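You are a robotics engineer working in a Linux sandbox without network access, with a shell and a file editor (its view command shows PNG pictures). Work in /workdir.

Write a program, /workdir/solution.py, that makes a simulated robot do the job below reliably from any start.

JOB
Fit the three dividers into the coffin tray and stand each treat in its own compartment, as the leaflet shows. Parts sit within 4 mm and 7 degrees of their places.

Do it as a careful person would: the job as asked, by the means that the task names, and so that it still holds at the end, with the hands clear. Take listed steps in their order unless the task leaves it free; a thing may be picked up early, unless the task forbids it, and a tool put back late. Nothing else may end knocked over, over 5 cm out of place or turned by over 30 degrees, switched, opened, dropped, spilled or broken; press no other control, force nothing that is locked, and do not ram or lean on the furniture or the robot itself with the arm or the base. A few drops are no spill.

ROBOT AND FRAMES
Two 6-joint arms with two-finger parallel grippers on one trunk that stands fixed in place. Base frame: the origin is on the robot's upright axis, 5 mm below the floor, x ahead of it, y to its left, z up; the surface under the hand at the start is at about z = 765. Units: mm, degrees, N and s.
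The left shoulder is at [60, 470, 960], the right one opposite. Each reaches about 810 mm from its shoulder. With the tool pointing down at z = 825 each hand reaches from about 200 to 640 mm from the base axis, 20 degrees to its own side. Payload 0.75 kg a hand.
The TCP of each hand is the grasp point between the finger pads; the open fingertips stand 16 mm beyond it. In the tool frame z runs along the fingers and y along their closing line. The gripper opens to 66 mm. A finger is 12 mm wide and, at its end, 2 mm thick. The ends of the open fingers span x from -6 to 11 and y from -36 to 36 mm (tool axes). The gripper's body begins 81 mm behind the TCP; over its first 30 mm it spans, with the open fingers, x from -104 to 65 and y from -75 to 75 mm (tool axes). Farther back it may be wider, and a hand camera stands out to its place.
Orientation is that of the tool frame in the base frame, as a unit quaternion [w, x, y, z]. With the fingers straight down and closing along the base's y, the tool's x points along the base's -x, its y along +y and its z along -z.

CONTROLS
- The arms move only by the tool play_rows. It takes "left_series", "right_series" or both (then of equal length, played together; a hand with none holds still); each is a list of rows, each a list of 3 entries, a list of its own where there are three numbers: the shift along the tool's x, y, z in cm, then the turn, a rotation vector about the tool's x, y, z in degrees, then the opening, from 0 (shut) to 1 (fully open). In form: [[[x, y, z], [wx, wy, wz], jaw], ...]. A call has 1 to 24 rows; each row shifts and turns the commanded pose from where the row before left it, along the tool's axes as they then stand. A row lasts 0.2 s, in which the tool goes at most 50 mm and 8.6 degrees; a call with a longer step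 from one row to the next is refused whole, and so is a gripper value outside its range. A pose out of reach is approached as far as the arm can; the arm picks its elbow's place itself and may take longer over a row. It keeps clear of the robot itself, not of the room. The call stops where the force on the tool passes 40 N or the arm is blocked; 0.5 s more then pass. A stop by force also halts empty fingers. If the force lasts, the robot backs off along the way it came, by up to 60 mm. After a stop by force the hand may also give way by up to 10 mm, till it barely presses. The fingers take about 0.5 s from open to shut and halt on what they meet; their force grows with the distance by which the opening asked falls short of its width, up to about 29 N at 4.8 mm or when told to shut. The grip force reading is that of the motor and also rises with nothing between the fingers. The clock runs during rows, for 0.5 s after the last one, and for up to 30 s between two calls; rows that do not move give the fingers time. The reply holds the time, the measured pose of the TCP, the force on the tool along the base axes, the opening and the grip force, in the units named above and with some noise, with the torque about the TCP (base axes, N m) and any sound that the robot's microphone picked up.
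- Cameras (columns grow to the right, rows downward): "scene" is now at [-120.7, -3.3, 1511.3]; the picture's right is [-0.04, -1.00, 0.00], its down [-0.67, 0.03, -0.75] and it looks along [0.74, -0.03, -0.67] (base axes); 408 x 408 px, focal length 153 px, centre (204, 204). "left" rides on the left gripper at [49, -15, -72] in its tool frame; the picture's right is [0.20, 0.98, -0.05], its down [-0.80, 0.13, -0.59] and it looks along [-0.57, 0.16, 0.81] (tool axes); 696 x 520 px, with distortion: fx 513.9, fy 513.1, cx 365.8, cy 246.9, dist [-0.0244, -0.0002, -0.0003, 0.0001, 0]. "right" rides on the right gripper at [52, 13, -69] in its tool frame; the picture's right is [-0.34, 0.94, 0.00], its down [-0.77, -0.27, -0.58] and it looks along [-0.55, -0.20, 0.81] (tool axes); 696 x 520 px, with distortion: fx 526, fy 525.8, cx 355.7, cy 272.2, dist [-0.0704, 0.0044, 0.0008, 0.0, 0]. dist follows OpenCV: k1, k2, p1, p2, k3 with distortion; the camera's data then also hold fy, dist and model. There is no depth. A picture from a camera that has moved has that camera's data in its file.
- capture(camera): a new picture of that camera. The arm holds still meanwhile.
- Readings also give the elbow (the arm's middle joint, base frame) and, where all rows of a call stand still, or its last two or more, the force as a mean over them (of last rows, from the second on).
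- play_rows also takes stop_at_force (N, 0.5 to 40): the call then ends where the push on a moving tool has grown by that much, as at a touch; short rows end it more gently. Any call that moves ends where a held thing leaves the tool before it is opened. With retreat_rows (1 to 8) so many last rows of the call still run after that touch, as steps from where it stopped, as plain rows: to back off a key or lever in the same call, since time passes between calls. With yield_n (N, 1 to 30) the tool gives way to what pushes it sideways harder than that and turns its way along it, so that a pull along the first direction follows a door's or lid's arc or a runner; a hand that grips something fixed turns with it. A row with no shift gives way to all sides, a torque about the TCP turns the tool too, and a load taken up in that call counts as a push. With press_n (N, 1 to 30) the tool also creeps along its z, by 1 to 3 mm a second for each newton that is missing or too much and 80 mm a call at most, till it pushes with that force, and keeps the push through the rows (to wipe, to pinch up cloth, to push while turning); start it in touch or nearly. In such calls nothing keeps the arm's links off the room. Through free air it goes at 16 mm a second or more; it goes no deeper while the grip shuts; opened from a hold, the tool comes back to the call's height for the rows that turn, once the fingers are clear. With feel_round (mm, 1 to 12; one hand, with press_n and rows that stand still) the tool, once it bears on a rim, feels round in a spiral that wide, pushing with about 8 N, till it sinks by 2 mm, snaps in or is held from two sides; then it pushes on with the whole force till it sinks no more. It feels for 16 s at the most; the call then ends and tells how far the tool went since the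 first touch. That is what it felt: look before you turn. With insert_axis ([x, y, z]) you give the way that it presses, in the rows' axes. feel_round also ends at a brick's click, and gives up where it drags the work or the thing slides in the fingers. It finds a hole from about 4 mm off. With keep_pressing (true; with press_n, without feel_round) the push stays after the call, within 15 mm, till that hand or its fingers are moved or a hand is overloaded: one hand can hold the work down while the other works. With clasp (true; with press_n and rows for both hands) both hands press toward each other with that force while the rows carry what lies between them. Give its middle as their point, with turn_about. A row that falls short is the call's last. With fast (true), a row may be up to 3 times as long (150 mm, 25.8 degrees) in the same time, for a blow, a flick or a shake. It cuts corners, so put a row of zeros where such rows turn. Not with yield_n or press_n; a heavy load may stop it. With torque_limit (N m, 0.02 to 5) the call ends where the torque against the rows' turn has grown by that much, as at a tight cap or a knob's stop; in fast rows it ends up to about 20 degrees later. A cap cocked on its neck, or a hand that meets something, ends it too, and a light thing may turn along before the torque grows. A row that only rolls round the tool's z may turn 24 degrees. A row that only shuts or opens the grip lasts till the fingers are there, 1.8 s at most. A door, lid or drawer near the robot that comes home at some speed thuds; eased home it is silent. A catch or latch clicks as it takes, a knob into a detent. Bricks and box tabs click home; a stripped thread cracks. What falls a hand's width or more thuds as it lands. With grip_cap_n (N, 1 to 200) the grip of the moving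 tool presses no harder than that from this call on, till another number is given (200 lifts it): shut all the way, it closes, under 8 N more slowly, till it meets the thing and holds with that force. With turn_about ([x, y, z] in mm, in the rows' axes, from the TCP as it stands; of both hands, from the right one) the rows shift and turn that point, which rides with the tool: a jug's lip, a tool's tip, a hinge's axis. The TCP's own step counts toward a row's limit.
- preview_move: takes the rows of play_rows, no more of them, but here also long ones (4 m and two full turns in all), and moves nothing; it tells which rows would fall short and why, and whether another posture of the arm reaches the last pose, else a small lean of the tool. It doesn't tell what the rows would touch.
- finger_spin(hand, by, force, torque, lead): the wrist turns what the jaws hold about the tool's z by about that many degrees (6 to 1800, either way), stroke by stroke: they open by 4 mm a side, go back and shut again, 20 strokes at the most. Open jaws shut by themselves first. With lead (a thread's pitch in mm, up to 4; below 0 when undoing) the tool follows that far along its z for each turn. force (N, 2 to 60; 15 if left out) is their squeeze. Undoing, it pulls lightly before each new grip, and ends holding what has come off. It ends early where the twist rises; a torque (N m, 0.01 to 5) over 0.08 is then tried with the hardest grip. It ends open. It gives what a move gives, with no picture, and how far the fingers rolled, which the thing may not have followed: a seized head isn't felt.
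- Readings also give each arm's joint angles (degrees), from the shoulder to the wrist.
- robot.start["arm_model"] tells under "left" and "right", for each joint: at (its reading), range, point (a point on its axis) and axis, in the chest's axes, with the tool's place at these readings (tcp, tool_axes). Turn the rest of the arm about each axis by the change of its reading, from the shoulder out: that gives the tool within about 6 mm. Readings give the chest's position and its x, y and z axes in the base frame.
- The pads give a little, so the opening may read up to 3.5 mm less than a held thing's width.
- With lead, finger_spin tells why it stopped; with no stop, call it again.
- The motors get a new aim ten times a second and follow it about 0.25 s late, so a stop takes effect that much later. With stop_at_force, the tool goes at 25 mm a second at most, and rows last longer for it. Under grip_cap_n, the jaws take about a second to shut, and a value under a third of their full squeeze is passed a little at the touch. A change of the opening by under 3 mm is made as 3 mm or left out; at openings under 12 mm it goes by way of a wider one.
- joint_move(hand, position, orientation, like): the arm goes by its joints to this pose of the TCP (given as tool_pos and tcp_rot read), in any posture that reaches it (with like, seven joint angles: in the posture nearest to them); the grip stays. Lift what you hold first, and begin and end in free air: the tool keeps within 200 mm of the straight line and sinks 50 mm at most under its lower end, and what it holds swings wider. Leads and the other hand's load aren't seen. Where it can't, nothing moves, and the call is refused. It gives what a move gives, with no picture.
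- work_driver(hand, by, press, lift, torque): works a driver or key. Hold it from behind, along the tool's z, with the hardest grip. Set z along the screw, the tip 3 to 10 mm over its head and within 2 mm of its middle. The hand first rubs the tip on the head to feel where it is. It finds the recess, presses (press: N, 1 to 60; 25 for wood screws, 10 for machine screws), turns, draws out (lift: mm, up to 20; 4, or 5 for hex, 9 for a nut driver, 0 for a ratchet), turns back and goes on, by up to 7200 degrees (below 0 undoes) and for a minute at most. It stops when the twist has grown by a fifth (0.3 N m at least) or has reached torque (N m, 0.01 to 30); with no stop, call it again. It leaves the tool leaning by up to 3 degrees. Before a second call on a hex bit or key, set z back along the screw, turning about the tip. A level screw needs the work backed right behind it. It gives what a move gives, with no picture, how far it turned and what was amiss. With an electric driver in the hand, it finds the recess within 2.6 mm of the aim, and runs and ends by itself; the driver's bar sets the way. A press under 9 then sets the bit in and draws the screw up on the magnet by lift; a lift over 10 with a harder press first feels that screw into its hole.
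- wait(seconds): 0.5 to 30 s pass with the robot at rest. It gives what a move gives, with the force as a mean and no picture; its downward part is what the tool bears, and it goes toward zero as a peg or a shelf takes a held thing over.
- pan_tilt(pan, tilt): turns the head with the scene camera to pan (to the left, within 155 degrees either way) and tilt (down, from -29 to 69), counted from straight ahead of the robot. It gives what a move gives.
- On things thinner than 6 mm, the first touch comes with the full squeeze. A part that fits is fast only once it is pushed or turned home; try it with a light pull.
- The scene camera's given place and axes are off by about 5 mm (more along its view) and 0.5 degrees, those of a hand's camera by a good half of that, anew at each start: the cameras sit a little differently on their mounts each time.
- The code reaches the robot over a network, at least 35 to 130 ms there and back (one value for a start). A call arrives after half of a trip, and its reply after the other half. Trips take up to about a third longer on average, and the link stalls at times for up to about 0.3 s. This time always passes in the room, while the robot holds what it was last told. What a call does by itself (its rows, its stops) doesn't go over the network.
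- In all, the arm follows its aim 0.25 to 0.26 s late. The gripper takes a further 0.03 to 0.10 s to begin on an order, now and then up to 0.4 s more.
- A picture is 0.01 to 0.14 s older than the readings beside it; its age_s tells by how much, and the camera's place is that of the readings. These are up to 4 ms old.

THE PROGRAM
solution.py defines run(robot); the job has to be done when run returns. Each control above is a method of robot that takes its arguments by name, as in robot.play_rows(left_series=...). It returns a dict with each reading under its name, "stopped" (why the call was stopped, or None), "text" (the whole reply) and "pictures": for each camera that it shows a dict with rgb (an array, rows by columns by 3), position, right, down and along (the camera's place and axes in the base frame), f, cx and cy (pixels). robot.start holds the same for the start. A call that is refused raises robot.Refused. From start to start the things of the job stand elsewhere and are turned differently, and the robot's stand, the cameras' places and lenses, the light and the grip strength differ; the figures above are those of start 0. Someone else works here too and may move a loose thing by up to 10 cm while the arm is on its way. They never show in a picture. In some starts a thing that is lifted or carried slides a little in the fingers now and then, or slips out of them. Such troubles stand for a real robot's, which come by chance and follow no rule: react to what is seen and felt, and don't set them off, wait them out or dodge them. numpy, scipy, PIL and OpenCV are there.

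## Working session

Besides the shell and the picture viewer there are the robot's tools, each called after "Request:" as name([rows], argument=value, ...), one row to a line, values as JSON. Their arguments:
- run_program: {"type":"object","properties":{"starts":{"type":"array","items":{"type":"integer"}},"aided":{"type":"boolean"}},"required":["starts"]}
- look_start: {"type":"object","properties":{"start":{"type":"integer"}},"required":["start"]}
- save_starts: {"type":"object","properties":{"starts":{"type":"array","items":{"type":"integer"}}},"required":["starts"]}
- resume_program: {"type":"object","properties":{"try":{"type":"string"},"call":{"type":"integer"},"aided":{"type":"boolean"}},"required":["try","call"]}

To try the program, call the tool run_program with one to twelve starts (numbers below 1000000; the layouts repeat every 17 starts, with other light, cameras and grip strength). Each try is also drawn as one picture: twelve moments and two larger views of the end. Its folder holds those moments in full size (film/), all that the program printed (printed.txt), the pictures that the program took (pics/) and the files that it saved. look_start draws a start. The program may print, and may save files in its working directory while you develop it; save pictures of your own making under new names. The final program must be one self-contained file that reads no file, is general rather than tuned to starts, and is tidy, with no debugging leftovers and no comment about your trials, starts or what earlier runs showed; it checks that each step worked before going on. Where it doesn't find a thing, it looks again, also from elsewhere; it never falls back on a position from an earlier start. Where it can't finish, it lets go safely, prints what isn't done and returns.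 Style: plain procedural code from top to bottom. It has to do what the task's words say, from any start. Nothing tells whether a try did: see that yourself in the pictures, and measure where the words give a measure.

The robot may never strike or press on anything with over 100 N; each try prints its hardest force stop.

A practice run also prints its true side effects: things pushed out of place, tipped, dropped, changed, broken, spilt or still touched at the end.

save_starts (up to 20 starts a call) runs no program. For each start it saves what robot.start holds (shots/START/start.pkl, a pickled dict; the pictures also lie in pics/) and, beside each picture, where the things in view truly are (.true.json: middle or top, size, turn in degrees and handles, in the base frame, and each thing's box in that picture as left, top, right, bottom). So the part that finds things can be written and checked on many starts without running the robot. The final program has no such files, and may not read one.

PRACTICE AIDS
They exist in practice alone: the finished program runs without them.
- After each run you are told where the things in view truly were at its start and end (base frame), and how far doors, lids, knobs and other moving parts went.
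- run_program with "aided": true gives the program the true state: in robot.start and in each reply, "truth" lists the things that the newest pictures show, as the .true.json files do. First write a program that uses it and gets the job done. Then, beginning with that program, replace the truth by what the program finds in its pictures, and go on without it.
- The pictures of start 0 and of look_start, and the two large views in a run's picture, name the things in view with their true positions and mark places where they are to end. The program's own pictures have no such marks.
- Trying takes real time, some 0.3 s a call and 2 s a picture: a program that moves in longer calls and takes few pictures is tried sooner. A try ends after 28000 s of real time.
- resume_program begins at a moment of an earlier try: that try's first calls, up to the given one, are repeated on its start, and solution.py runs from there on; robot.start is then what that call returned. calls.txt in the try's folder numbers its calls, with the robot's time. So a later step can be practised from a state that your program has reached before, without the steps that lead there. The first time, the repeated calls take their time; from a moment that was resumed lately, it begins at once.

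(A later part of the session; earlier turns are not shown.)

```bash
cd /workdir && cat build.sh && wc -l src/*.py && cat src/00_head.py src/10_geometry.py src/20_shapes.py
```

```text
#!/bin/bash
cd /workdir; cat src/*.py > solution.py
for f in "$@"; do cat dev/$f.py >> solution.py; done
cat src/*.py > dev/sol.py
python3 -m py_compile solution.py
   73 src/00_head.py
  132 src/10_geometry.py
  147 src/20_shapes.py
  136 src/30_estimate.py
  278 src/40_vision.py
   85 src/50_map.py
  108 src/55_hunt.py
  174 src/60_motion.py
  147 src/65_travel.py
  171 src/70_plan.py
  117 src/75_search.py
  294 src/80_job.py
 1862 total
"""Fits three dividers into the coffin tray and stands a treat in each compartment.

The scene camera gives a rough map. The hand cameras match the edges of known shapes, and one
Kalman filter keeps the places of the things together with the errors of arms and cameras.
Lengths are mm and angles radians, unless a name or a comment says degrees.
"""
from itertools import product

import cv2
import numpy as np
from numpy.linalg import inv, norm
from scipy.spatial import ConvexHull
from scipy.spatial.transform import Rotation

DEG = np.pi / 180
HANDS = ("left", "right")
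OTHER = {"left": "right", "right": "left"}
FULL_GAP = 66.0
TOOL_DOWN = np.diag([-1.0, 1.0, -1.0])
PAD = np.array([2.7, 0.0, 11.0])  # middle of the finger pads in the tool frame

# Shapes at nominal size; their common scale is measured. A thing's frame is in the middle of its
# foot. The tray's x runs from its head to its foot, a divider's x along its length.
TRAY_OUTLINE = np.array([[-134.5, -54.6], [-64.9, -82.1], [134.5, -46.1],
                         [134.5, 46.1], [-64.9, 82.1], [-134.5, 54.6]])
WALL, FLOOR, RIM = 9.7, 9.05, 32.25
SLOT_WIDTH = 6.0
SLOT_END = {"long divider": 74.4, "short divider": 57.7}
HALF_LENGTH = {"long divider": 73.5, "short divider": 56.9, "middle divider": 86.0}
THICKNESS, HEIGHT = 4.95, 29.6
DIVIDERS = tuple(HALF_LENGTH)

# A treat is a stack of convex lobes, each a profile of (radius, height) turned about z.
LOBES = {
    "marshmallow": [[(13.5, 0), (15.3, 1), (16, 3), (16.7, 29), (16.6, 33), (15.6, 35), (13.5, 35.9)]],
    "ghost": [[(15, 0), (17.2, 2), (18, 5.5), (17.3, 9.5), (15.3, 13)],
              [(15, 14), (16, 17), (16.3, 20), (15.7, 23), (14, 26)],
              [(13.6, 27), (14.3, 31), (14.1, 35), (12.6, 39), (9.5, 42), (5, 44.5)],
              [(5, 44), (1.2, 49.8)]],
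    "brownie": [[(15, 0), (16.5, 1), (17, 3), (18.1, 25), (17.7, 27.5), (16, 29.2), (10, 29.8)]],
    "cupcake": [[(14.5, 0), (15.2, 1), (18, 21)],
                [(17, 21), (18.7, 24.5), (17.5, 27.5), (12.8, 35), (6, 44), (2.5, 46.8)]],
    "pumpkin": [[(10, 0), (14.5, 2.5), (17.7, 8), (19.1, 15), (18.8, 21), (16.8, 27), (13, 31.3), (8, 33)],
                [(3.1, 32.5), (2.5, 39.8)]],
}
TREATS = tuple(LOBES)
ROUGHNESS = {"marshmallow": 0.4, "ghost": 0.4, "brownie": 0.4, "cupcake": 0.9, "pumpkin": 0.6}
GRIP_WIDTH = {"marshmallow": 33, "ghost": 30, "brownie": 37, "cupcake": 37, "pumpkin": 38}
GRIP_HEIGHT = {"marshmallow": 24, "ghost": 29, "brownie": 21, "cupcake": 23, "pumpkin": 18}
FACE = np.array([[-5.0, -13.3, 34.2], [5.0, -13.3, 34.2], [0, -14.0, 27.7]])  # the ghost's eyes and mouth

# Bounds of each thing's tints under neutral light.
WOOD = (0.05, -0.9, 3.7), (0.6, -0.2, 6)
COLOURS = {"marshmallow": ((-0.35, -0.75, 4.2), (0, -0.2, 6)), "ghost": ((-0.08, -0.18, 4.0), (0.1, 0.06, 6)),
           "brownie": ((0.06, -0.25, 3.2), (0.35, 0.02, 5)), "cupcake": ((0.15, 0.4, 3.2), (0.6, 1.1, 6)),
           "pumpkin": ((0.25, -2.5, 3.5), (1.2, -0.5, 6))}

# The leaflet: its steps, and each part's x, y and turn in the tray's frame.
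STEPS = (("long divider", "short divider"), ("middle divider",),
         ("ghost", "marshmallow"), ("cupcake", "brownie"), ("pumpkin",))
PLACES = {"long divider": (-51.8, 0, 90 * DEG), "short divider": (39.9, 0, 90 * DEG),
          "middle divider": (-35.8, 0, 0), "ghost": (-86.4, 29.6, 0),
          "marshmallow": (-86.4, -29.6, 0), "cupcake": (-4.9, 30.6, 0),
          "brownie": (-4.9, -30.6, 0), "pumpkin": (84.2, 0, 0)}
PARTS = sum(STEPS, ())
THINGS = ("tray",) + PARTS
SEARCH_ORDER = sorted(THINGS, key=lambda name: name == "ghost")  # white on white is hardest to see

SOFT_GRIP = 3.5  # N, well under what dents a treat
SLANT = 10 * DEG  # of a cross divider that feels for its slots
PULL = 40.0  # how far the tray may be drawn toward the robot

W = {}  # all that is known about the robot and the room; filled by begin()


# ---------------------------------------------------------------- geometry

def frame(x=0.0, y=0.0, z=0.0, rx=0.0, ry=0.0, rz=0.0):
    """A 4 x 4 pose from a shift and a rotation vector."""
    pose = np.eye(4)
    pose[:3, :3] = cv2.Rodrigues(np.array([rx, ry, rz], float))[0]
    pose[:3, 3] = x, y, z
    return pose


def unframe(pose):
    return np.r_[pose[:3, 3], Rotation.from_matrix(pose[:3, :3]).as_rotvec()]


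def apply(pose, points):
    return np.asarray(points, float) @ pose[:3, :3].T + pose[:3, 3]


def wrap(angle):
    return (angle + np.pi) % (2 * np.pi) - np.pi


def heading(pose):
    return np.arctan2(pose[1, 0], pose[0, 0])


def tilt(pose):
    return np.arccos(np.clip(pose[2, 2], -1, 1))


def tool_pose(position, azimuth, lean):
    """Fingers down, then leaning so that they point toward the azimuth."""
    pose = frame(*position, rz=azimuth) @ frame(ry=-lean)
    pose[:3, :3] = pose[:3, :3] @ TOOL_DOWN
    return pose


def project(picture, points):
    """Pixels of points that are given in the camera's frame."""
    depth = np.maximum(points[..., 2], 1)
    x = np.clip(points[..., 0] / depth, -1.5, 1.5)
    y = np.clip(points[..., 1] / depth, -1.5, 1.5)
    k1, k2, p1, p2, k3 = (float(k) for k in picture.get("dist", np.zeros(5)))
    r = x * x + y * y
    gain = 1 + r * (k1 + r * (k2 + r * k3))
    u = picture["f"] * (x * gain + 2 * p1 * x * y + p2 * (r + 2 * x * x))
    v = picture.get("fy", picture["f"]) * (y * gain + p1 * (r + 2 * y * y) + 2 * p2 * x * y)
    return np.stack([u + picture["cx"] - 0.5, v + picture["cy"] - 0.5], -1)


def given_camera(picture):
    pose = frame(*picture["position"])
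    axes = np.array([picture["right"], picture["down"], picture["along"]]).T
    pose[:3, :3] = Rotation.from_matrix(axes).as_matrix()
    return pose


def box(xs, ys, zs):
    return np.array([[x, y, z] for x in xs for y in ys for z in zs], float)


def disc(radius, step, zs):
    """A grid of points within the radius of the z axis."""
    steps = np.arange(-(radius // step), radius // step + 1) * step
    points = box(steps, steps, zs)
    return points[norm(points[:, :2], axis=1) <= radius]


def solid(points):
    """The bounding planes of the convex hull of the points."""
    return np.unique(ConvexHull(points).equations.round(5), axis=0)


def placed(solids, pose, size=1.0):
    back = inv(pose)
    return [planes * [1, 1, 1, size] @ back for planes in solids]


def hidden(points, eye, solids, grow=-0.15):
    """Which of the points the solids hide from the eye."""
    covered = np.zeros(len(points), bool)
    for planes in solids:
        rate = (eye - points) @ planes[:, :3].T
        rate[np.abs(rate) < 1e-9] = 1e-9
        cross = (grow - planes[:, 3] - points @ planes[:, :3].T) / rate
        enter = np.where(rate < 0, cross, 0).max(1).clip(0)
        covered |= enter < np.where(rate > 0, cross, 1).min(1).clip(None, 1)
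    return covered


def gaps(points, solids):
    """Each point's distance from the nearest solid, below zero inside it."""
    if not solids:
        return np.full(len(points), 1e3)
    planes = np.vstack(solids)
    starts = np.cumsum([0] + [len(s) for s in solids[:-1]])
    return np.maximum.reduceat(planes[:, :3] @ points.T + planes[:, 3:], starts).min(0)


# ---------------------------------------------------------------- kinematics

# The range in which each joint works well: not stretched out, not folded against the body.
LIMITS = np.array([[-120, -40, 26, -110, 12, -166], [120, 69, 142, 110, 122, 166]]) * DEG


def forward(hand, q):
    ahead, up, forearm, wrist = W["links"]
    return (frame(*W["shoulder"][hand], rz=q[0]) @ frame(ry=q[1]) @ frame(ahead, 0, up, ry=q[2])
            @ frame(z=forearm, rz=q[3]) @ frame(ry=q[4]) @ frame(z=wrist, rz=q[5]))


def inverse(hand, pose):
    """Joint angles with the elbow up; out of reach, those of the stretched arm."""
    ahead, up, forearm, wrist = W["links"]
    upper, crook = np.hypot(ahead, up), np.arctan2(ahead, up)
    to = pose[:3, 3] - wrist * pose[:3, 2] - W["shoulder"][hand]
    far = np.clip(norm(to), 50, upper + forearm - 1e-6)
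    waist = np.arctan2(to[1], to[0])
    inner = np.arccos((upper ** 2 + far ** 2 - forearm ** 2) / (2 * upper * far))
    shoulder = np.arctan2(norm(to[:2]), to[2]) - inner - crook
    elbow = np.arccos((far ** 2 - upper ** 2 - forearm ** 2) / (2 * upper * forearm)) + crook
    rest = frame(ry=-shoulder - elbow) @ frame(rz=-waist) @ pose
    return np.array([waist, shoulder, elbow, np.arctan2(rest[1, 2], rest[0, 2]), tilt(rest),
                     np.arctan2(rest[2, 1], -rest[2, 0])])


def joint_room(hand, pose):
    """Degrees that the tightest joint has to spare at this pose, below zero out of reach."""
    q = inverse(hand, pose) - W["x"][AT[hand, "joints"]]
    return min((q - LIMITS[0]).min(), (LIMITS[1] - q).min()) / DEG


# ---------------------------------------------------------------- shapes

def sample_edges(segments, density=3.0):
    """Points along the segments, with their directions and their segments' numbers."""
    points, directions, numbers = [], [], []
    for number, (a, b) in enumerate(np.array(segments, float)):
        length = norm(b - a)
        count = max(2, int(density * np.sqrt(length)))
        points.append(a + np.outer(np.arange(1, count + 1) / (count + 1), b - a))
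        directions.append(np.tile((b - a) / length, (count, 1)))
        numbers += [number] * count
    return np.vstack(points), np.vstack(directions), np.array(numbers)


def tray_shape():
    outer = TRAY_OUTLINE
    along = np.roll(outer, -1, 0) - outer
    inward = np.c_[-along[:, 1], along[:, 0]] / norm(along, axis=1)[:, None]
    inner = np.array([outer[i] + np.linalg.solve([inward[i - 1], inward[i]], [WALL, WALL])
                      for i in range(6)])
    segments, solids = [], [solid([[*p, z] for p in outer for z in (0, FLOOR)])]
    for i in range(6):
        for ring, z in ((outer, 0), (outer, RIM), (inner, RIM), (inner, FLOOR)):
            segments.append(([*ring[i - 1], z], [*ring[i], z]))
        segments.append(([*outer[i], 0], [*outer[i], RIM]))
        wall = (outer[i - 1], outer[i], inner[i - 1], inner[i])
        solids.append(solid([[*p, z] for p in wall for z in (0, RIM)]))
    for name, end in SLOT_END.items():
        cheeks = PLACES[name][0] + np.array([-0.5, 0.5]) * SLOT_WIDTH
        for side in (-1, 1):
            segments.append([[x, side * end, RIM] for x in cheeks])
            for x in cheeks:
                y = side * np.interp(x, inner[[4, 3], 0], inner[[4, 3], 1])
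                segments += [([x, y, RIM], [x, side * end, RIM]), ([x, y, RIM], [x, y, FLOOR])]
    edges = sample_edges(segments)
    return {"edges": edges, "solids": solids, "cloud": edges[0][::6], "middle": np.array([0, 0, RIM / 2]),
            "core": np.c_[inner, np.full(6, RIM / 2)]}


def divider_shape(name):
    half, side, bevel, depth = HALF_LENGTH[name], THICKNESS / 2, 1.5, 15.4
    cut = SLOT_WIDTH / 2
    notch = [(-cut - bevel, 0), (-cut, bevel), (-cut, depth), (cut, depth), (cut, bevel), (cut + bevel, 0)]
    below, above = [], [(-x, HEIGHT - z) for x, z in notch]
    if name == "middle divider":
        below = [(PLACES[cross][0] - PLACES[name][0] + x, z) for cross in SLOT_END for x, z in notch]
        above = []
    outline = ([(-half, bevel), (bevel - half, 0)] + below
               + [(half - bevel, 0), (half, bevel), (half, HEIGHT)] + above + [(-half, HEIGHT)])
    segments = []
    for (x, z), (x2, z2) in zip(outline, outline[1:] + outline[:1]):
        if np.hypot(x2 - x, z2 - z) > 3:
            segments += [([x, y, z], [x2, y, z2]) for y in (-side, side)]
        if z == HEIGHT:
            segments.append(([x, -side, z], [x, side, z]))
    return {"edges": sample_edges(segments),
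            "solids": [solid(box((-half, half), (-side, side), (0, HEIGHT)))],
            "cloud": box(np.linspace(-half, half, 15), (0,), (0, HEIGHT / 2, HEIGHT)),
            "middle": np.array([0, 0, HEIGHT / 2]), "core": box(np.linspace(8 - half, half - 8, 4), (0,), (8, 24))}


def revolve(profile, count):
    turn = np.arange(count) * 2 * np.pi / count
    return np.array([[r * np.cos(a), r * np.sin(a), z] for r, z in profile for a in turn])


def treat_shape(name):
    profile = [point for lobe in LOBES[name] for point in lobe]
    return {"lobes": [revolve(lobe, 60) for lobe in LOBES[name]],
            "solids": [solid(revolve(profile, 10))], "cloud": revolve(profile, 8),
            "middle": np.array([0, 0, profile[-1][1] / 2]), "core": revolve([(8, 0.65 * profile[-1][1])], 6)}


def silhouette(lobes, eye):
    """Points, directions and arc numbers of a treat's outline as seen from the eye."""
    sight = -eye / norm(eye)
    across = np.linalg.svd(sight[None])[2][1:]

    def flat(points):
        return (1000 * (points - eye) @ across.T / ((points - eye) @ sight)[:, None]).astype("f4")

    rings = [lobe[cv2.convexHull(flat(lobe), returnPoints=False)[:, 0]] for lobe in lobes]
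    points, directions = [], []
    for ring in rings:
        loop = np.vstack([ring, ring[:1]])
        way = np.r_[0, np.cumsum(norm(np.diff(flat(loop), axis=0), axis=1))] * norm(eye) / 1000
        marks = np.arange(0.5, way[-1], 1.2)
        on = np.stack([np.interp(marks, way, c) for c in loop.T], -1)
        along = np.diff(loop, axis=0)[np.searchsorted(way, marks) - 1]
        others = [flat(other) for other in rings if other is not ring]
        free = [all(cv2.pointPolygonTest(o, p.tolist(), False) < 0 for o in others) for p in flat(on)]
        points.append(on[free])
        directions.append((along / norm(along, axis=1)[:, None])[free])
    points = np.vstack(points)
    return points, np.vstack(directions), np.arange(len(points)) // 15


def visible_edges(name, eye):
    shape = SHAPES[name]
    if name in TREATS:
        return silhouette(shape["lobes"], eye)
    seen = ~hidden(shape["edges"][0], eye, shape["solids"])
    return tuple(part[seen] for part in shape["edges"])


def fingertip_edges(gap):
    """The outline of the fingertips as their own hand's camera sees it."""
    lines = np.array([[(-2.16, 0.1, 16), (-10.64, 2.43, -8)], [(-2.16, 0.1, 16), (7.59, 0.1, 16)],
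                      [(7.59, 2.62, 16), (12.52, 12.9, -8)]]) + [0, gap / 2, 0]
    return sample_edges(np.vstack([lines, lines * [1, -1, 1]]), 5.0)


def finger_section(gap, back):
    """Corners of one finger's cross-section, so far back from its tip."""
    flare = min(back, 58)
    return box((-3.5 - 0.36 * flare, 8.3 + 0.28 * flare),
               (gap / 2 + 0.08 * flare, gap / 2 + 2.5 + 0.37 * flare), (16 - back,))


def hand_parts(hand, gap):
    """Corners of the hand's convex parts: two fingers, camera, rail, housing and wrist."""
    finger = np.vstack([finger_section(gap, back) for back in (0, 58, 97)])
    camera = apply(W["bracket"][hand], box((-11, 11), (-11, 11), (-22, 0)))
    return [finger, finger * [1, -1, 1], camera, box((-22, 22), (-75, 75), (-112, -81)),
            box((-106, -30), (-26, 26), (-160, -98)), box((-40, 36), (-36, 36), (-230, -112))]


def hand_shape(hand, gap):
    """The hand's solids, and points on its surface that are densest at the fingertips."""
    key = (hand, round(gap))
    if key not in W["hand shapes"]:
        parts = hand_parts(hand, gap)
        finger = np.vstack([finger_section(gap, back) for back in (0, 4, 8, 12, 16, 20, 25, 31, 38, 47, 58, 75)])
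        finger = np.vstack([finger, (finger[1::4] + finger[3::4]) / 2])
        body = [np.unique(((p[:, None] + p) / 2).reshape(-1, 3).round(2), axis=0) for p in parts[2:]]
        W["hand shapes"][key] = [solid(p) for p in parts], np.vstack([finger, finger * [1, -1, 1]] + body)
    return W["hand shapes"][key]


def hand_solids(hand):
    return placed(hand_shape(hand, W["gap"][hand])[0], where(hand))


SHAPES = {"tray": tray_shape(), **{name: divider_shape(name) for name in DIVIDERS},
          **{name: treat_shape(name) for name in TREATS}}
```

```bash
cd /workdir && cat src/30_estimate.py src/40_vision.py
```

```text
# ---------------------------------------------------------------- the estimate

# The filter's state: table height and scale, then six numbers for each of these.
BLOCKS = [(hand, part) for hand in HANDS for part in ("joints", "mount", "flex")] + list(THINGS)
AT = {block: slice(2 + 6 * i, 8 + 6 * i) for i, block in enumerate(BLOCKS)}
FLEX = np.array([0.8, 0.8, 0.8, 0.2 * DEG, 0.2 * DEG, 0.2 * DEG])


def doubt(sideways, up, tipped, turned):
    """Standard deviations of a pose, from mm and degrees."""
    return np.array([sideways, sideways, up, tipped * DEG, tipped * DEG, turned * DEG])


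def loosen(block, spread):
    W["P"][AT[block], AT[block]] += np.diag(spread ** 2)


def scale():
    return W["x"][1]


def table_z():
    return W["x"][0]


def where(name, x=None):
    """The true pose of the table, a hand's tool or a thing."""
    x = W["x"] if x is None else x
    if name == "table":
        return frame(z=x[0])
    if name in HANDS:
        return forward(name, W["q"][name] + x[AT[name, "joints"]]) @ frame(*x[AT[name, "flex"]])
    return where(W["on"][name], x) @ W["base"][name] @ frame(*x[AT[name]])


def camera(hand, x=None):
    x = W["x"] if x is None else x
    return where(hand, x) @ W["bracket"][hand] @ frame(*x[AT[hand, "mount"]])


def middle(name):
    return apply(where(name), SHAPES[name]["middle"] * scale())


def upright(name):
    return tilt(where(name)) < 20 * DEG


def put(name, carrier, pose, spread):
    """Begins a thing's estimate anew, riding on the table, the tray or a hand."""
    W["base"][name] = inv(where(carrier)) @ pose
    W["on"][name] = carrier
    W["x"][AT[name]] = 0
    W["P"][AT[name], :] = 0
    W["P"][:, AT[name]] = 0
    loosen(name, spread)


def snapshot():
    return {key: W[key].copy() for key in ("x", "P", "q", "on", "base")}


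def restore(state):
    W.update({key: value.copy() for key, value in state.items()})


def turn_estimate(name, angle):
    """Turns a thing's frame about its own axis, with all that is known of it."""
    change = np.eye(len(W["x"]))
    change[AT[name], AT[name]] = np.kron(np.eye(2), frame(rz=-angle)[:3, :3])
    W["base"][name] = W["base"][name] @ frame(rz=angle)
    W["x"], W["P"] = change @ W["x"], change @ W["P"] @ change.T


def held_by(hand):
    return next((name for name, carrier in W["on"].items() if carrier == hand), None)


def thing_solids(but=()):
    return [planes for name in W["on"] if name not in but
            for planes in placed(SHAPES[name]["solids"], where(name), scale())]


def cloud(name):
    return apply(where(name), SHAPES[name]["cloud"] * scale())


def over_tray(points):
    """Whether any of the points lies within the tray's outline."""
    return gaps(apply(inv(where("tray")), points) * [1, 1, 0] / scale() + [0, 0, 3], SHAPES["tray"]["solids"]).min() < 0


def note_joints(hand, read_pose):
    """Takes a new reading; the farther the arm went, the less is known of how it flexes."""
    q = inverse(hand, read_pose)
    way = np.abs(q - W["q"][hand]).max()
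    if way > 0.15 * DEG:
        keep = 0.93 * np.exp(-way / (40 * DEG))
        block = AT[hand, "flex"]
        W["x"][block] *= keep
        W["P"][block, :] *= keep
        W["P"][:, block] *= keep
        loosen((hand, "flex"), FLEX * np.sqrt(1 - keep ** 2))
    W["q"][hand] = q


def expected(hand, name):
    """A nominal shape's pose before the hand's camera, and how it depends on the state."""
    def before_camera(x):
        pose = inv(camera(hand, x)) @ where(name, x)
        if name != hand:
            pose[:3, 3] /= x[1]
        return pose

    x = W["x"]
    pose = before_camera(x)
    back = inv(pose)
    slopes = np.zeros((6, len(x)))
    chain = (hand, name, W["on"].get(name))
    blocks = [AT[b] for b in BLOCKS if b in chain or b[0] in chain]
    for i in np.r_[tuple([slice(0, 2)] + blocks)]:
        nudged = x.copy()
        nudged[i] += 1e-5
        change = back @ before_camera(nudged)
        slopes[:, i] = np.r_[change[:3, 3], change[2, 1], change[0, 2], change[1, 0]] / 1e-5
    return pose, slopes


def fuse(slopes, prior, fit):
    """The Kalman update for a shape that was fitted under this prior."""
    cross = W["P"] @ slopes.T
    W["x"] += cross @ np.linalg.solve(prior, fit["shift"])
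    W["P"] -= cross @ np.linalg.solve(np.eye(6) + fit["information"] @ prior, fit["information"]) @ cross.T
    W["P"] = (W["P"] + W["P"].T) / 2


# ---------------------------------------------------------------- matching edges

RADII = (24, 12, 6, 3, 1.5)  # px by which the levels of the edge maps forgive a miss
UNSEEN = 90  # an edge map's value where the picture tells nothing
FIT_NOISE = np.diag(doubt(0.1, 0.1, 0.05, 0.05) ** 2)


def finger_mask(picture, hand):
    """The pixels that the hand's own fingers cover."""
    mask = np.zeros(picture["rgb"].shape[:2], "u1")
    share = np.linspace(0, 1, 30)[:, None, None, None]
    for finger in hand_parts(hand, W["gap"][hand])[:2]:
        corners = apply(inv(camera(hand)) @ where(hand), finger)
        points = (corners[:, None] * share + corners * (1 - share)).reshape(-1, 3)
        points = points[np.abs(points[:, :2]).max(1) < 1.45 * points[:, 2]]
        cv2.fillConvexPoly(mask, cv2.convexHull(project(picture, points).astype("i4")), 1)
    return cv2.dilate(mask, np.ones((11, 11), "u1")) > 0


def prepare(picture, hand):
    """A view: the picture with its gradients and, for twelve directions, maps of sharp edges."""
    image = cv2.GaussianBlur(np.log(np.asarray(picture["rgb"], "f4") + 40), (0, 0), 0.8)
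    gx, gy = cv2.Scharr(image, -1, 1, 0) / 32, cv2.Scharr(image, -1, 0, 1) / 32
    mean = np.full((1, 3), 1 / 3, "f4")
    xx, xy, yy = (cv2.GaussianBlur(cv2.transform(g, mean), (0, 0), 0.7) for g in (gx * gx, gx * gy, gy * gy))
    turns = [(float(np.cos(a)), float(np.sin(a))) for a in np.arange(12) * np.pi / 12]
    slope = [np.sqrt(np.maximum(xx * c * c + xy * 2 * c * s + yy * s * s, 0)) for c, s in turns]
    maps = np.zeros((len(RADII), 12) + xx.shape, "u1")
    for k in range(12):
        ground = np.maximum(cv2.GaussianBlur(slope[k], (0, 0), 3), 2 * slope[k - 6])
        ridge = np.maximum(slope[k] - ground - 0.002, 0)
        ridge = (255 * ridge / (ridge + 0.008)).astype("u1")
        for level, radius in enumerate(RADII):
            size = int(radius / 2) * 2 + 1
            maps[level, k] = cv2.blur(cv2.dilate(ridge, np.ones((size, size), "u1")), (size, size))
    return dict(picture, hand=hand, q=W["q"][hand], gx=gx, gy=gy, maps=maps, mask=finger_mask(picture, hand))


def pixel_index(view, uv):
    """Rows and columns of these pixels, and which of them show the room."""
    rows, columns = view["mask"].shape
    u, v = np.rint(uv[..., 0]).astype(int), np.rint(uv[..., 1]).astype(int)
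    row, column = v.clip(4, rows - 5), u.clip(4, columns - 5)
    return row, column, (row == v) & (column == u) & ~view["mask"][row, column]


def edge_support(view, level, uv, normal):
    """From 0 to 1, how much of an edge with that normal lies at each pixel."""
    row, column, shown = pixel_index(view, uv)
    direction = np.rint(np.arctan2(normal[..., 1], normal[..., 0]) * 12 / np.pi).astype(int) % 12
    return np.where(shown, view["maps"][level][direction, row, column], UNSEEN) / 255


def linearise(view, pose, points, directions):
    """Pixels and normals of edge points, and their motion along the normals with the pose."""
    uv = project(view, apply(pose, points))
    along = project(view, apply(pose, points + 0.1 * directions)) - uv
    normal = np.c_[-along[:, 1], along[:, 0]] / (norm(along, axis=1)[:, None] + 1e-9)
    moved = [project(view, apply(pose @ frame(*step), points)) - uv for step in 1e-4 * np.eye(6)]
    return uv, normal, np.stack([(m * normal).sum(1) for m in moved], -1) / 1e-4


def search(view, pose, prior, points, directions, finest):
    """The change of pose that lays the edges best on the picture's, by ever finer sampling."""
    uv, normal, motion = linearise(view, pose, points, directions)
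    spread = np.sqrt(((motion @ prior) * motion).sum(1))
    size = np.array(view["mask"].shape[::-1])
    near = (np.abs(uv - size / 2) < size / 2 + spread[:, None]).all(1)
    keep = np.flatnonzero(near & ((spread > 10) | pixel_index(view, uv)[2]))
    if len(keep) < 8:
        return np.zeros(6)
    keep = keep[::1 + len(keep) // 300]
    points, normal, motion = points[keep].astype("f4"), normal[keep], motion[keep]
    first = min(sum(radius > 1.2 * np.median(spread[keep]) for radius in RADII), finest - 1)
    firmness, random = inv(prior), W["random"]
    count = 3000 if first < 2 else 1000
    tries = random.standard_normal((count, 6)) @ np.linalg.cholesky(prior).T
    tries *= np.linspace(0, 1.6, count)[:, None]
    for level in np.repeat(np.arange(first, finest + 1), 3):
        turns = (pose[:3, :3] @ Rotation.from_rotvec(tries[:, 3:]).as_matrix()).astype("f4")
        seen = points @ turns.transpose(0, 2, 1) + apply(pose, tries[:, :3]).astype("f4")[:, None]
        score = edge_support(view, level, project(view, seen), normal).mean(1) * min(len(points), 150)
        best = tries[np.argsort(0.5 * ((tries @ firmness) * tries).sum(1) - score)[:40]]
        step = np.linalg.cholesky(inv(2 * firmness + motion.T @ motion * 6 / len(points) / RADII[level] ** 2))
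        tries = np.vstack([best, np.repeat(best, 10, 0) + random.standard_normal((400, 6)) @ step.T])
    return best[0]


def nearest_edges(view, uv, normal, reach):
    """How far along each normal the picture's edge lies, and how clear it is."""
    way = np.arange(-reach - 1, reach + 1.01, 0.5)
    along = np.c_[normal[:, 1], -normal[:, 0]]
    slope = 0
    for aside in (-1.5, 0, 1.5):
        at = ((uv + aside * along)[:, None] + way[:, None] * normal[:, None]).astype("f4")
        slope = slope + cv2.remap(view["gx"], at, None, cv2.INTER_CUBIC) * normal[:, None, :1]
        slope = slope + cv2.remap(view["gy"], at, None, cv2.INTER_CUBIC) * normal[:, None, 1:]
    slope = np.sqrt((slope ** 2).mean(2)) / 3
    way, before, here, after = way[2:-2], slope[:, 1:-3], slope[:, 2:-2], slope[:, 3:-1]
    merit = ((here >= before) & (here > after)) * here / (here + 0.02) * np.exp(-(way / reach) ** 2)
    pick = np.arange(len(uv)), merit.argmax(1)
    before, here, after = before[pick], here[pick], after[pick]
    fine = (0.25 * (before - after) / np.minimum(before - 2 * here + after, -1e-9)).clip(-0.5, 0.5)
    return way[pick[1]] + fine, (merit[pick] > 0) * here ** 2 / (here ** 2 + 0.015 ** 2)


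def fit_edges(view, pose, prior, edges_from, roughness=0.0):
    """Fits a shape whose visible edges edges_from(pose) gives. None if too little is in view."""
    slack = max(1.0, roughness * view["f"] / norm(pose[:3, 3]))
    points, directions, _ = edges_from(pose)
    if len(points) < 12:
        return None
    shift = search(view, pose, prior, points, directions, 4 if slack < 1.5 else 3)
    points, directions, numbers = edges_from(pose @ frame(*shift))
    firmness = inv(prior)
    for reach in np.array([4, 3, 2, 2]) * slack:
        uv, normal, motion = linearise(view, pose @ frame(*shift), points, directions)
        shown = pixel_index(view, uv)[2]
        if shown.sum() < 12:
            return None
        motion, edge = motion[shown], numbers[shown]
        offset, clear = nearest_edges(view, uv[shown], normal[shown], reach)
        step = np.zeros(6)
        for _ in range(4):
            weight = clear / (1 + ((offset - motion @ step) / (0.35 * reach)) ** 2) ** 2
            weight /= slack ** 2 * (0.4 ** 2 + 0.3 ** 2 * np.bincount(edge, weight)[edge])
            information = motion.T @ (motion * weight[:, None])
            step = np.linalg.solve(information + firmness, motion.T @ (weight * offset) - firmness @ shift)
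        shift = unframe(frame(*shift) @ frame(*step))
    good = (np.abs(offset - motion @ step) < 1.2 * slack) & (clear > 0.25)
    return {"shift": shift, "information": information, "quality": good.mean(), "good": good,
            "points": points[shown], "uv": uv[shown]}


def screens_for(view, name):
    """The solids that may hide a thing, in the camera's frame."""
    return placed(thing_solids([name]) + hand_solids(OTHER[view["hand"]]), inv(camera(view["hand"])))


def squashing(name):
    """The map that squashes a soft treat's shape as the fingers that hold it do."""
    hand = W["on"][name]
    if name not in TREATS or name == "ghost" or hand not in HANDS:
        return np.eye(4)
    axes = inv(where(name)) @ where(hand)
    axes[:3, 3] = SHAPES[name]["middle"]
    return axes @ np.diag([1, np.clip((W["gap"][hand] + 1.2) / width(name), 0.7, 1), 1, 1]) @ inv(axes)


def fit_thing(view, name):
    """Fits a thing near its estimate, and updates the estimate if the fit is good."""
    def edges_from(at):
        points, directions, numbers = visible_edges(name, inv(at @ squash)[:3, 3])
        points = apply(squash, points)
        seen = ~hidden(apply(at, points) * scale(), np.zeros(3), screens, -0.4)
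        return points[seen], directions[seen] @ squash[:3, :3].T, numbers[seen]

    screens, squash = screens_for(view, name), squashing(name)
    pose, slopes = expected(view["hand"], name)
    prior = slopes @ W["P"] @ slopes.T + FIT_NOISE
    fit = fit_edges(view, pose, prior, edges_from, ROUGHNESS.get(name, 0.0))
    if fit is None or len(fit["good"]) < 30:
        return None
    if fit["quality"] > 0.6:
        fuse(slopes, prior, fit)
    return fit


def fit_views(views, name):
    """Fits a thing in these views; tells for each edge point in sight whether it was seen."""
    fits = [fit_thing(view, name) for view in views]
    return np.array([good for fit in fits if fit for good in fit["good"]])


def allow_slide(name, way, turn):
    """Widens a held part's estimate by a slide between the pads, in mm and degrees."""
    tool = inv(where(name)) @ where(W["on"][name]) @ frame(*PAD)
    x, y, z, pad = tool[:3].T
    slides = np.array([np.r_[way * x, 0, 0, 0], np.r_[way * z, 0, 0, 0], turn * DEG * np.r_[np.cross(pad, y), y]])
    W["P"][AT[name], AT[name]] += slides.T @ slides


def track(views, name):
    """Updates a thing from the views. True if it was seen, False if missed, None if unclear."""
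    before, held = snapshot(), W["on"][name] in HANDS
    good = fit_views(views, name)
    if len(good) == 0:
        return None
    for enough, leeway in ((0.75, 1), (0.5 * held, 3)):
        if good.mean() >= enough or (name in DIVIDERS and W["on"][name] == "tray"):
            break
        steady = snapshot()
        restore(before)
        if held:
            allow_slide(name, 5 * leeway, 8 * leeway)
        else:
            loosen(name, doubt(6, 0, 0, 4 * (name not in TREATS)) if upright(name) else doubt(5, 5, 5, 5))
        again = fit_views(views, name)
        if len(again) > 50 and again.mean() > max(0.7, good.mean() + 0.15):
            good = again
        else:
            restore(steady)
    if good.mean() > 0.6:
        return True
    return False if good.mean() < 0.45 and len(good) > 60 else None


def face_votes(view, pose, turns, screens):
    """How much the dark marks on the ghost speak for each of these turns of it."""
    gray = cv2.GaussianBlur(np.mean(view["rgb"], 2, dtype="f4"), (0, 0), 0.8) + 5
    pixels_per_mm = view["f"] / norm(pose[:3, 3])
    size = int(3 * pixels_per_mm) * 2 + 1
    spots = 1 - gray / cv2.morphologyEx(gray, cv2.MORPH_CLOSE, np.ones((size, size), "u1"))
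    spots = cv2.GaussianBlur(spots, (0, 0), pixels_per_mm)
    marks = np.vstack([apply(frame(rz=turn), FACE * scale()) for turn in turns])
    sight = inv(pose)[:3, 3] - marks
    facing = (sight * marks)[:, :2].sum(1) / norm(sight, axis=1) / norm(marks[:, :2], axis=1)
    row, column, shown = pixel_index(view, project(view, apply(pose, marks)))
    shown &= ~hidden(apply(pose, marks), np.zeros(3), screens, 1)
    votes = np.clip(2 * facing - 0.3, 0, 1) * (spots[row, column] - 0.17) - 0.002 * facing
    return (votes * shown).reshape(len(turns), -1).sum(1)


def notch_votes(view, pose, turns, screens):
    """How much the notches of the middle divider speak for each of these turns of it."""
    votes = []
    for turn in turns:
        at = pose @ frame(rz=turn)
        eye = inv(at)[:3, 3]
        points, directions, _ = visible_edges("middle divider", eye / scale())
        notch = (np.abs(points[:, 0]) < HALF_LENGTH["middle divider"] - 3) & (np.abs(points[:, 2] - 10) < 9)
        uv, normal, _ = linearise(view, at, points * scale(), directions)
        notch &= pixel_index(view, uv)[2] & ~hidden(apply(at, points * scale()), np.zeros(3), screens)
        votes.append(np.sum((edge_support(view, 3, uv, normal) - 0.3)[notch]) * (eye[1] / norm(eye)) ** 2)
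    return np.array(votes)


def read_turn(view, name):
    """Turns the estimate of the ghost or the middle divider the way that its marks have shown."""
    votes = W["votes"][name]
    turns = np.linspace(0, 2 * np.pi, len(votes), endpoint=False)
    count = face_votes if name == "ghost" else notch_votes
    votes = votes + count(view, inv(camera(view["hand"])) @ where(name), turns, screens_for(view, name))
    turn_estimate(name, turns[votes.argmax()])
    W["votes"][name] = np.roll(votes, -votes.argmax())


def take(hand):
    picture = W["robot"].capture(camera=hand)["pictures"][hand]
    note_joints(hand, given_camera(picture) @ inv(W["bracket"][hand]))
    return prepare(picture, hand)


def look(hands, *names):
    """Takes pictures and updates the tray and the named things. Gives the views and what was seen."""
    views = [take(hand) for hand in hands]
    seen = {name: track(views, name) for name in dict.fromkeys(("tray",) + names) if name in W["on"]}
    W["lost"] |= {name for name in seen if seen[name] is False and W["on"][name] not in HANDS}
    W["lost"] -= {name for name in seen if seen[name]}
    for view, name in product(views, W["votes"]):
        if seen.get(name):
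            read_turn(view, name)
    return views, seen


def find_own_fingers(view):
    """Measures how the camera sits on its hand, by the open fingertips."""
    hand = view["hand"]
    pose, slopes = expected(hand, hand)
    prior = slopes @ W["P"] @ slopes.T + np.diag(doubt(0.3, 0.4, 0.15, 0.15) ** 2)
    unmasked = dict(view, mask=np.zeros_like(view["mask"]))
    fit = fit_edges(unmasked, pose, prior, lambda _: fingertip_edges(FULL_GAP))
    if fit is None or fit["quality"] < 0.8:
        return False
    fuse(slopes, prior, fit)
    return True
```

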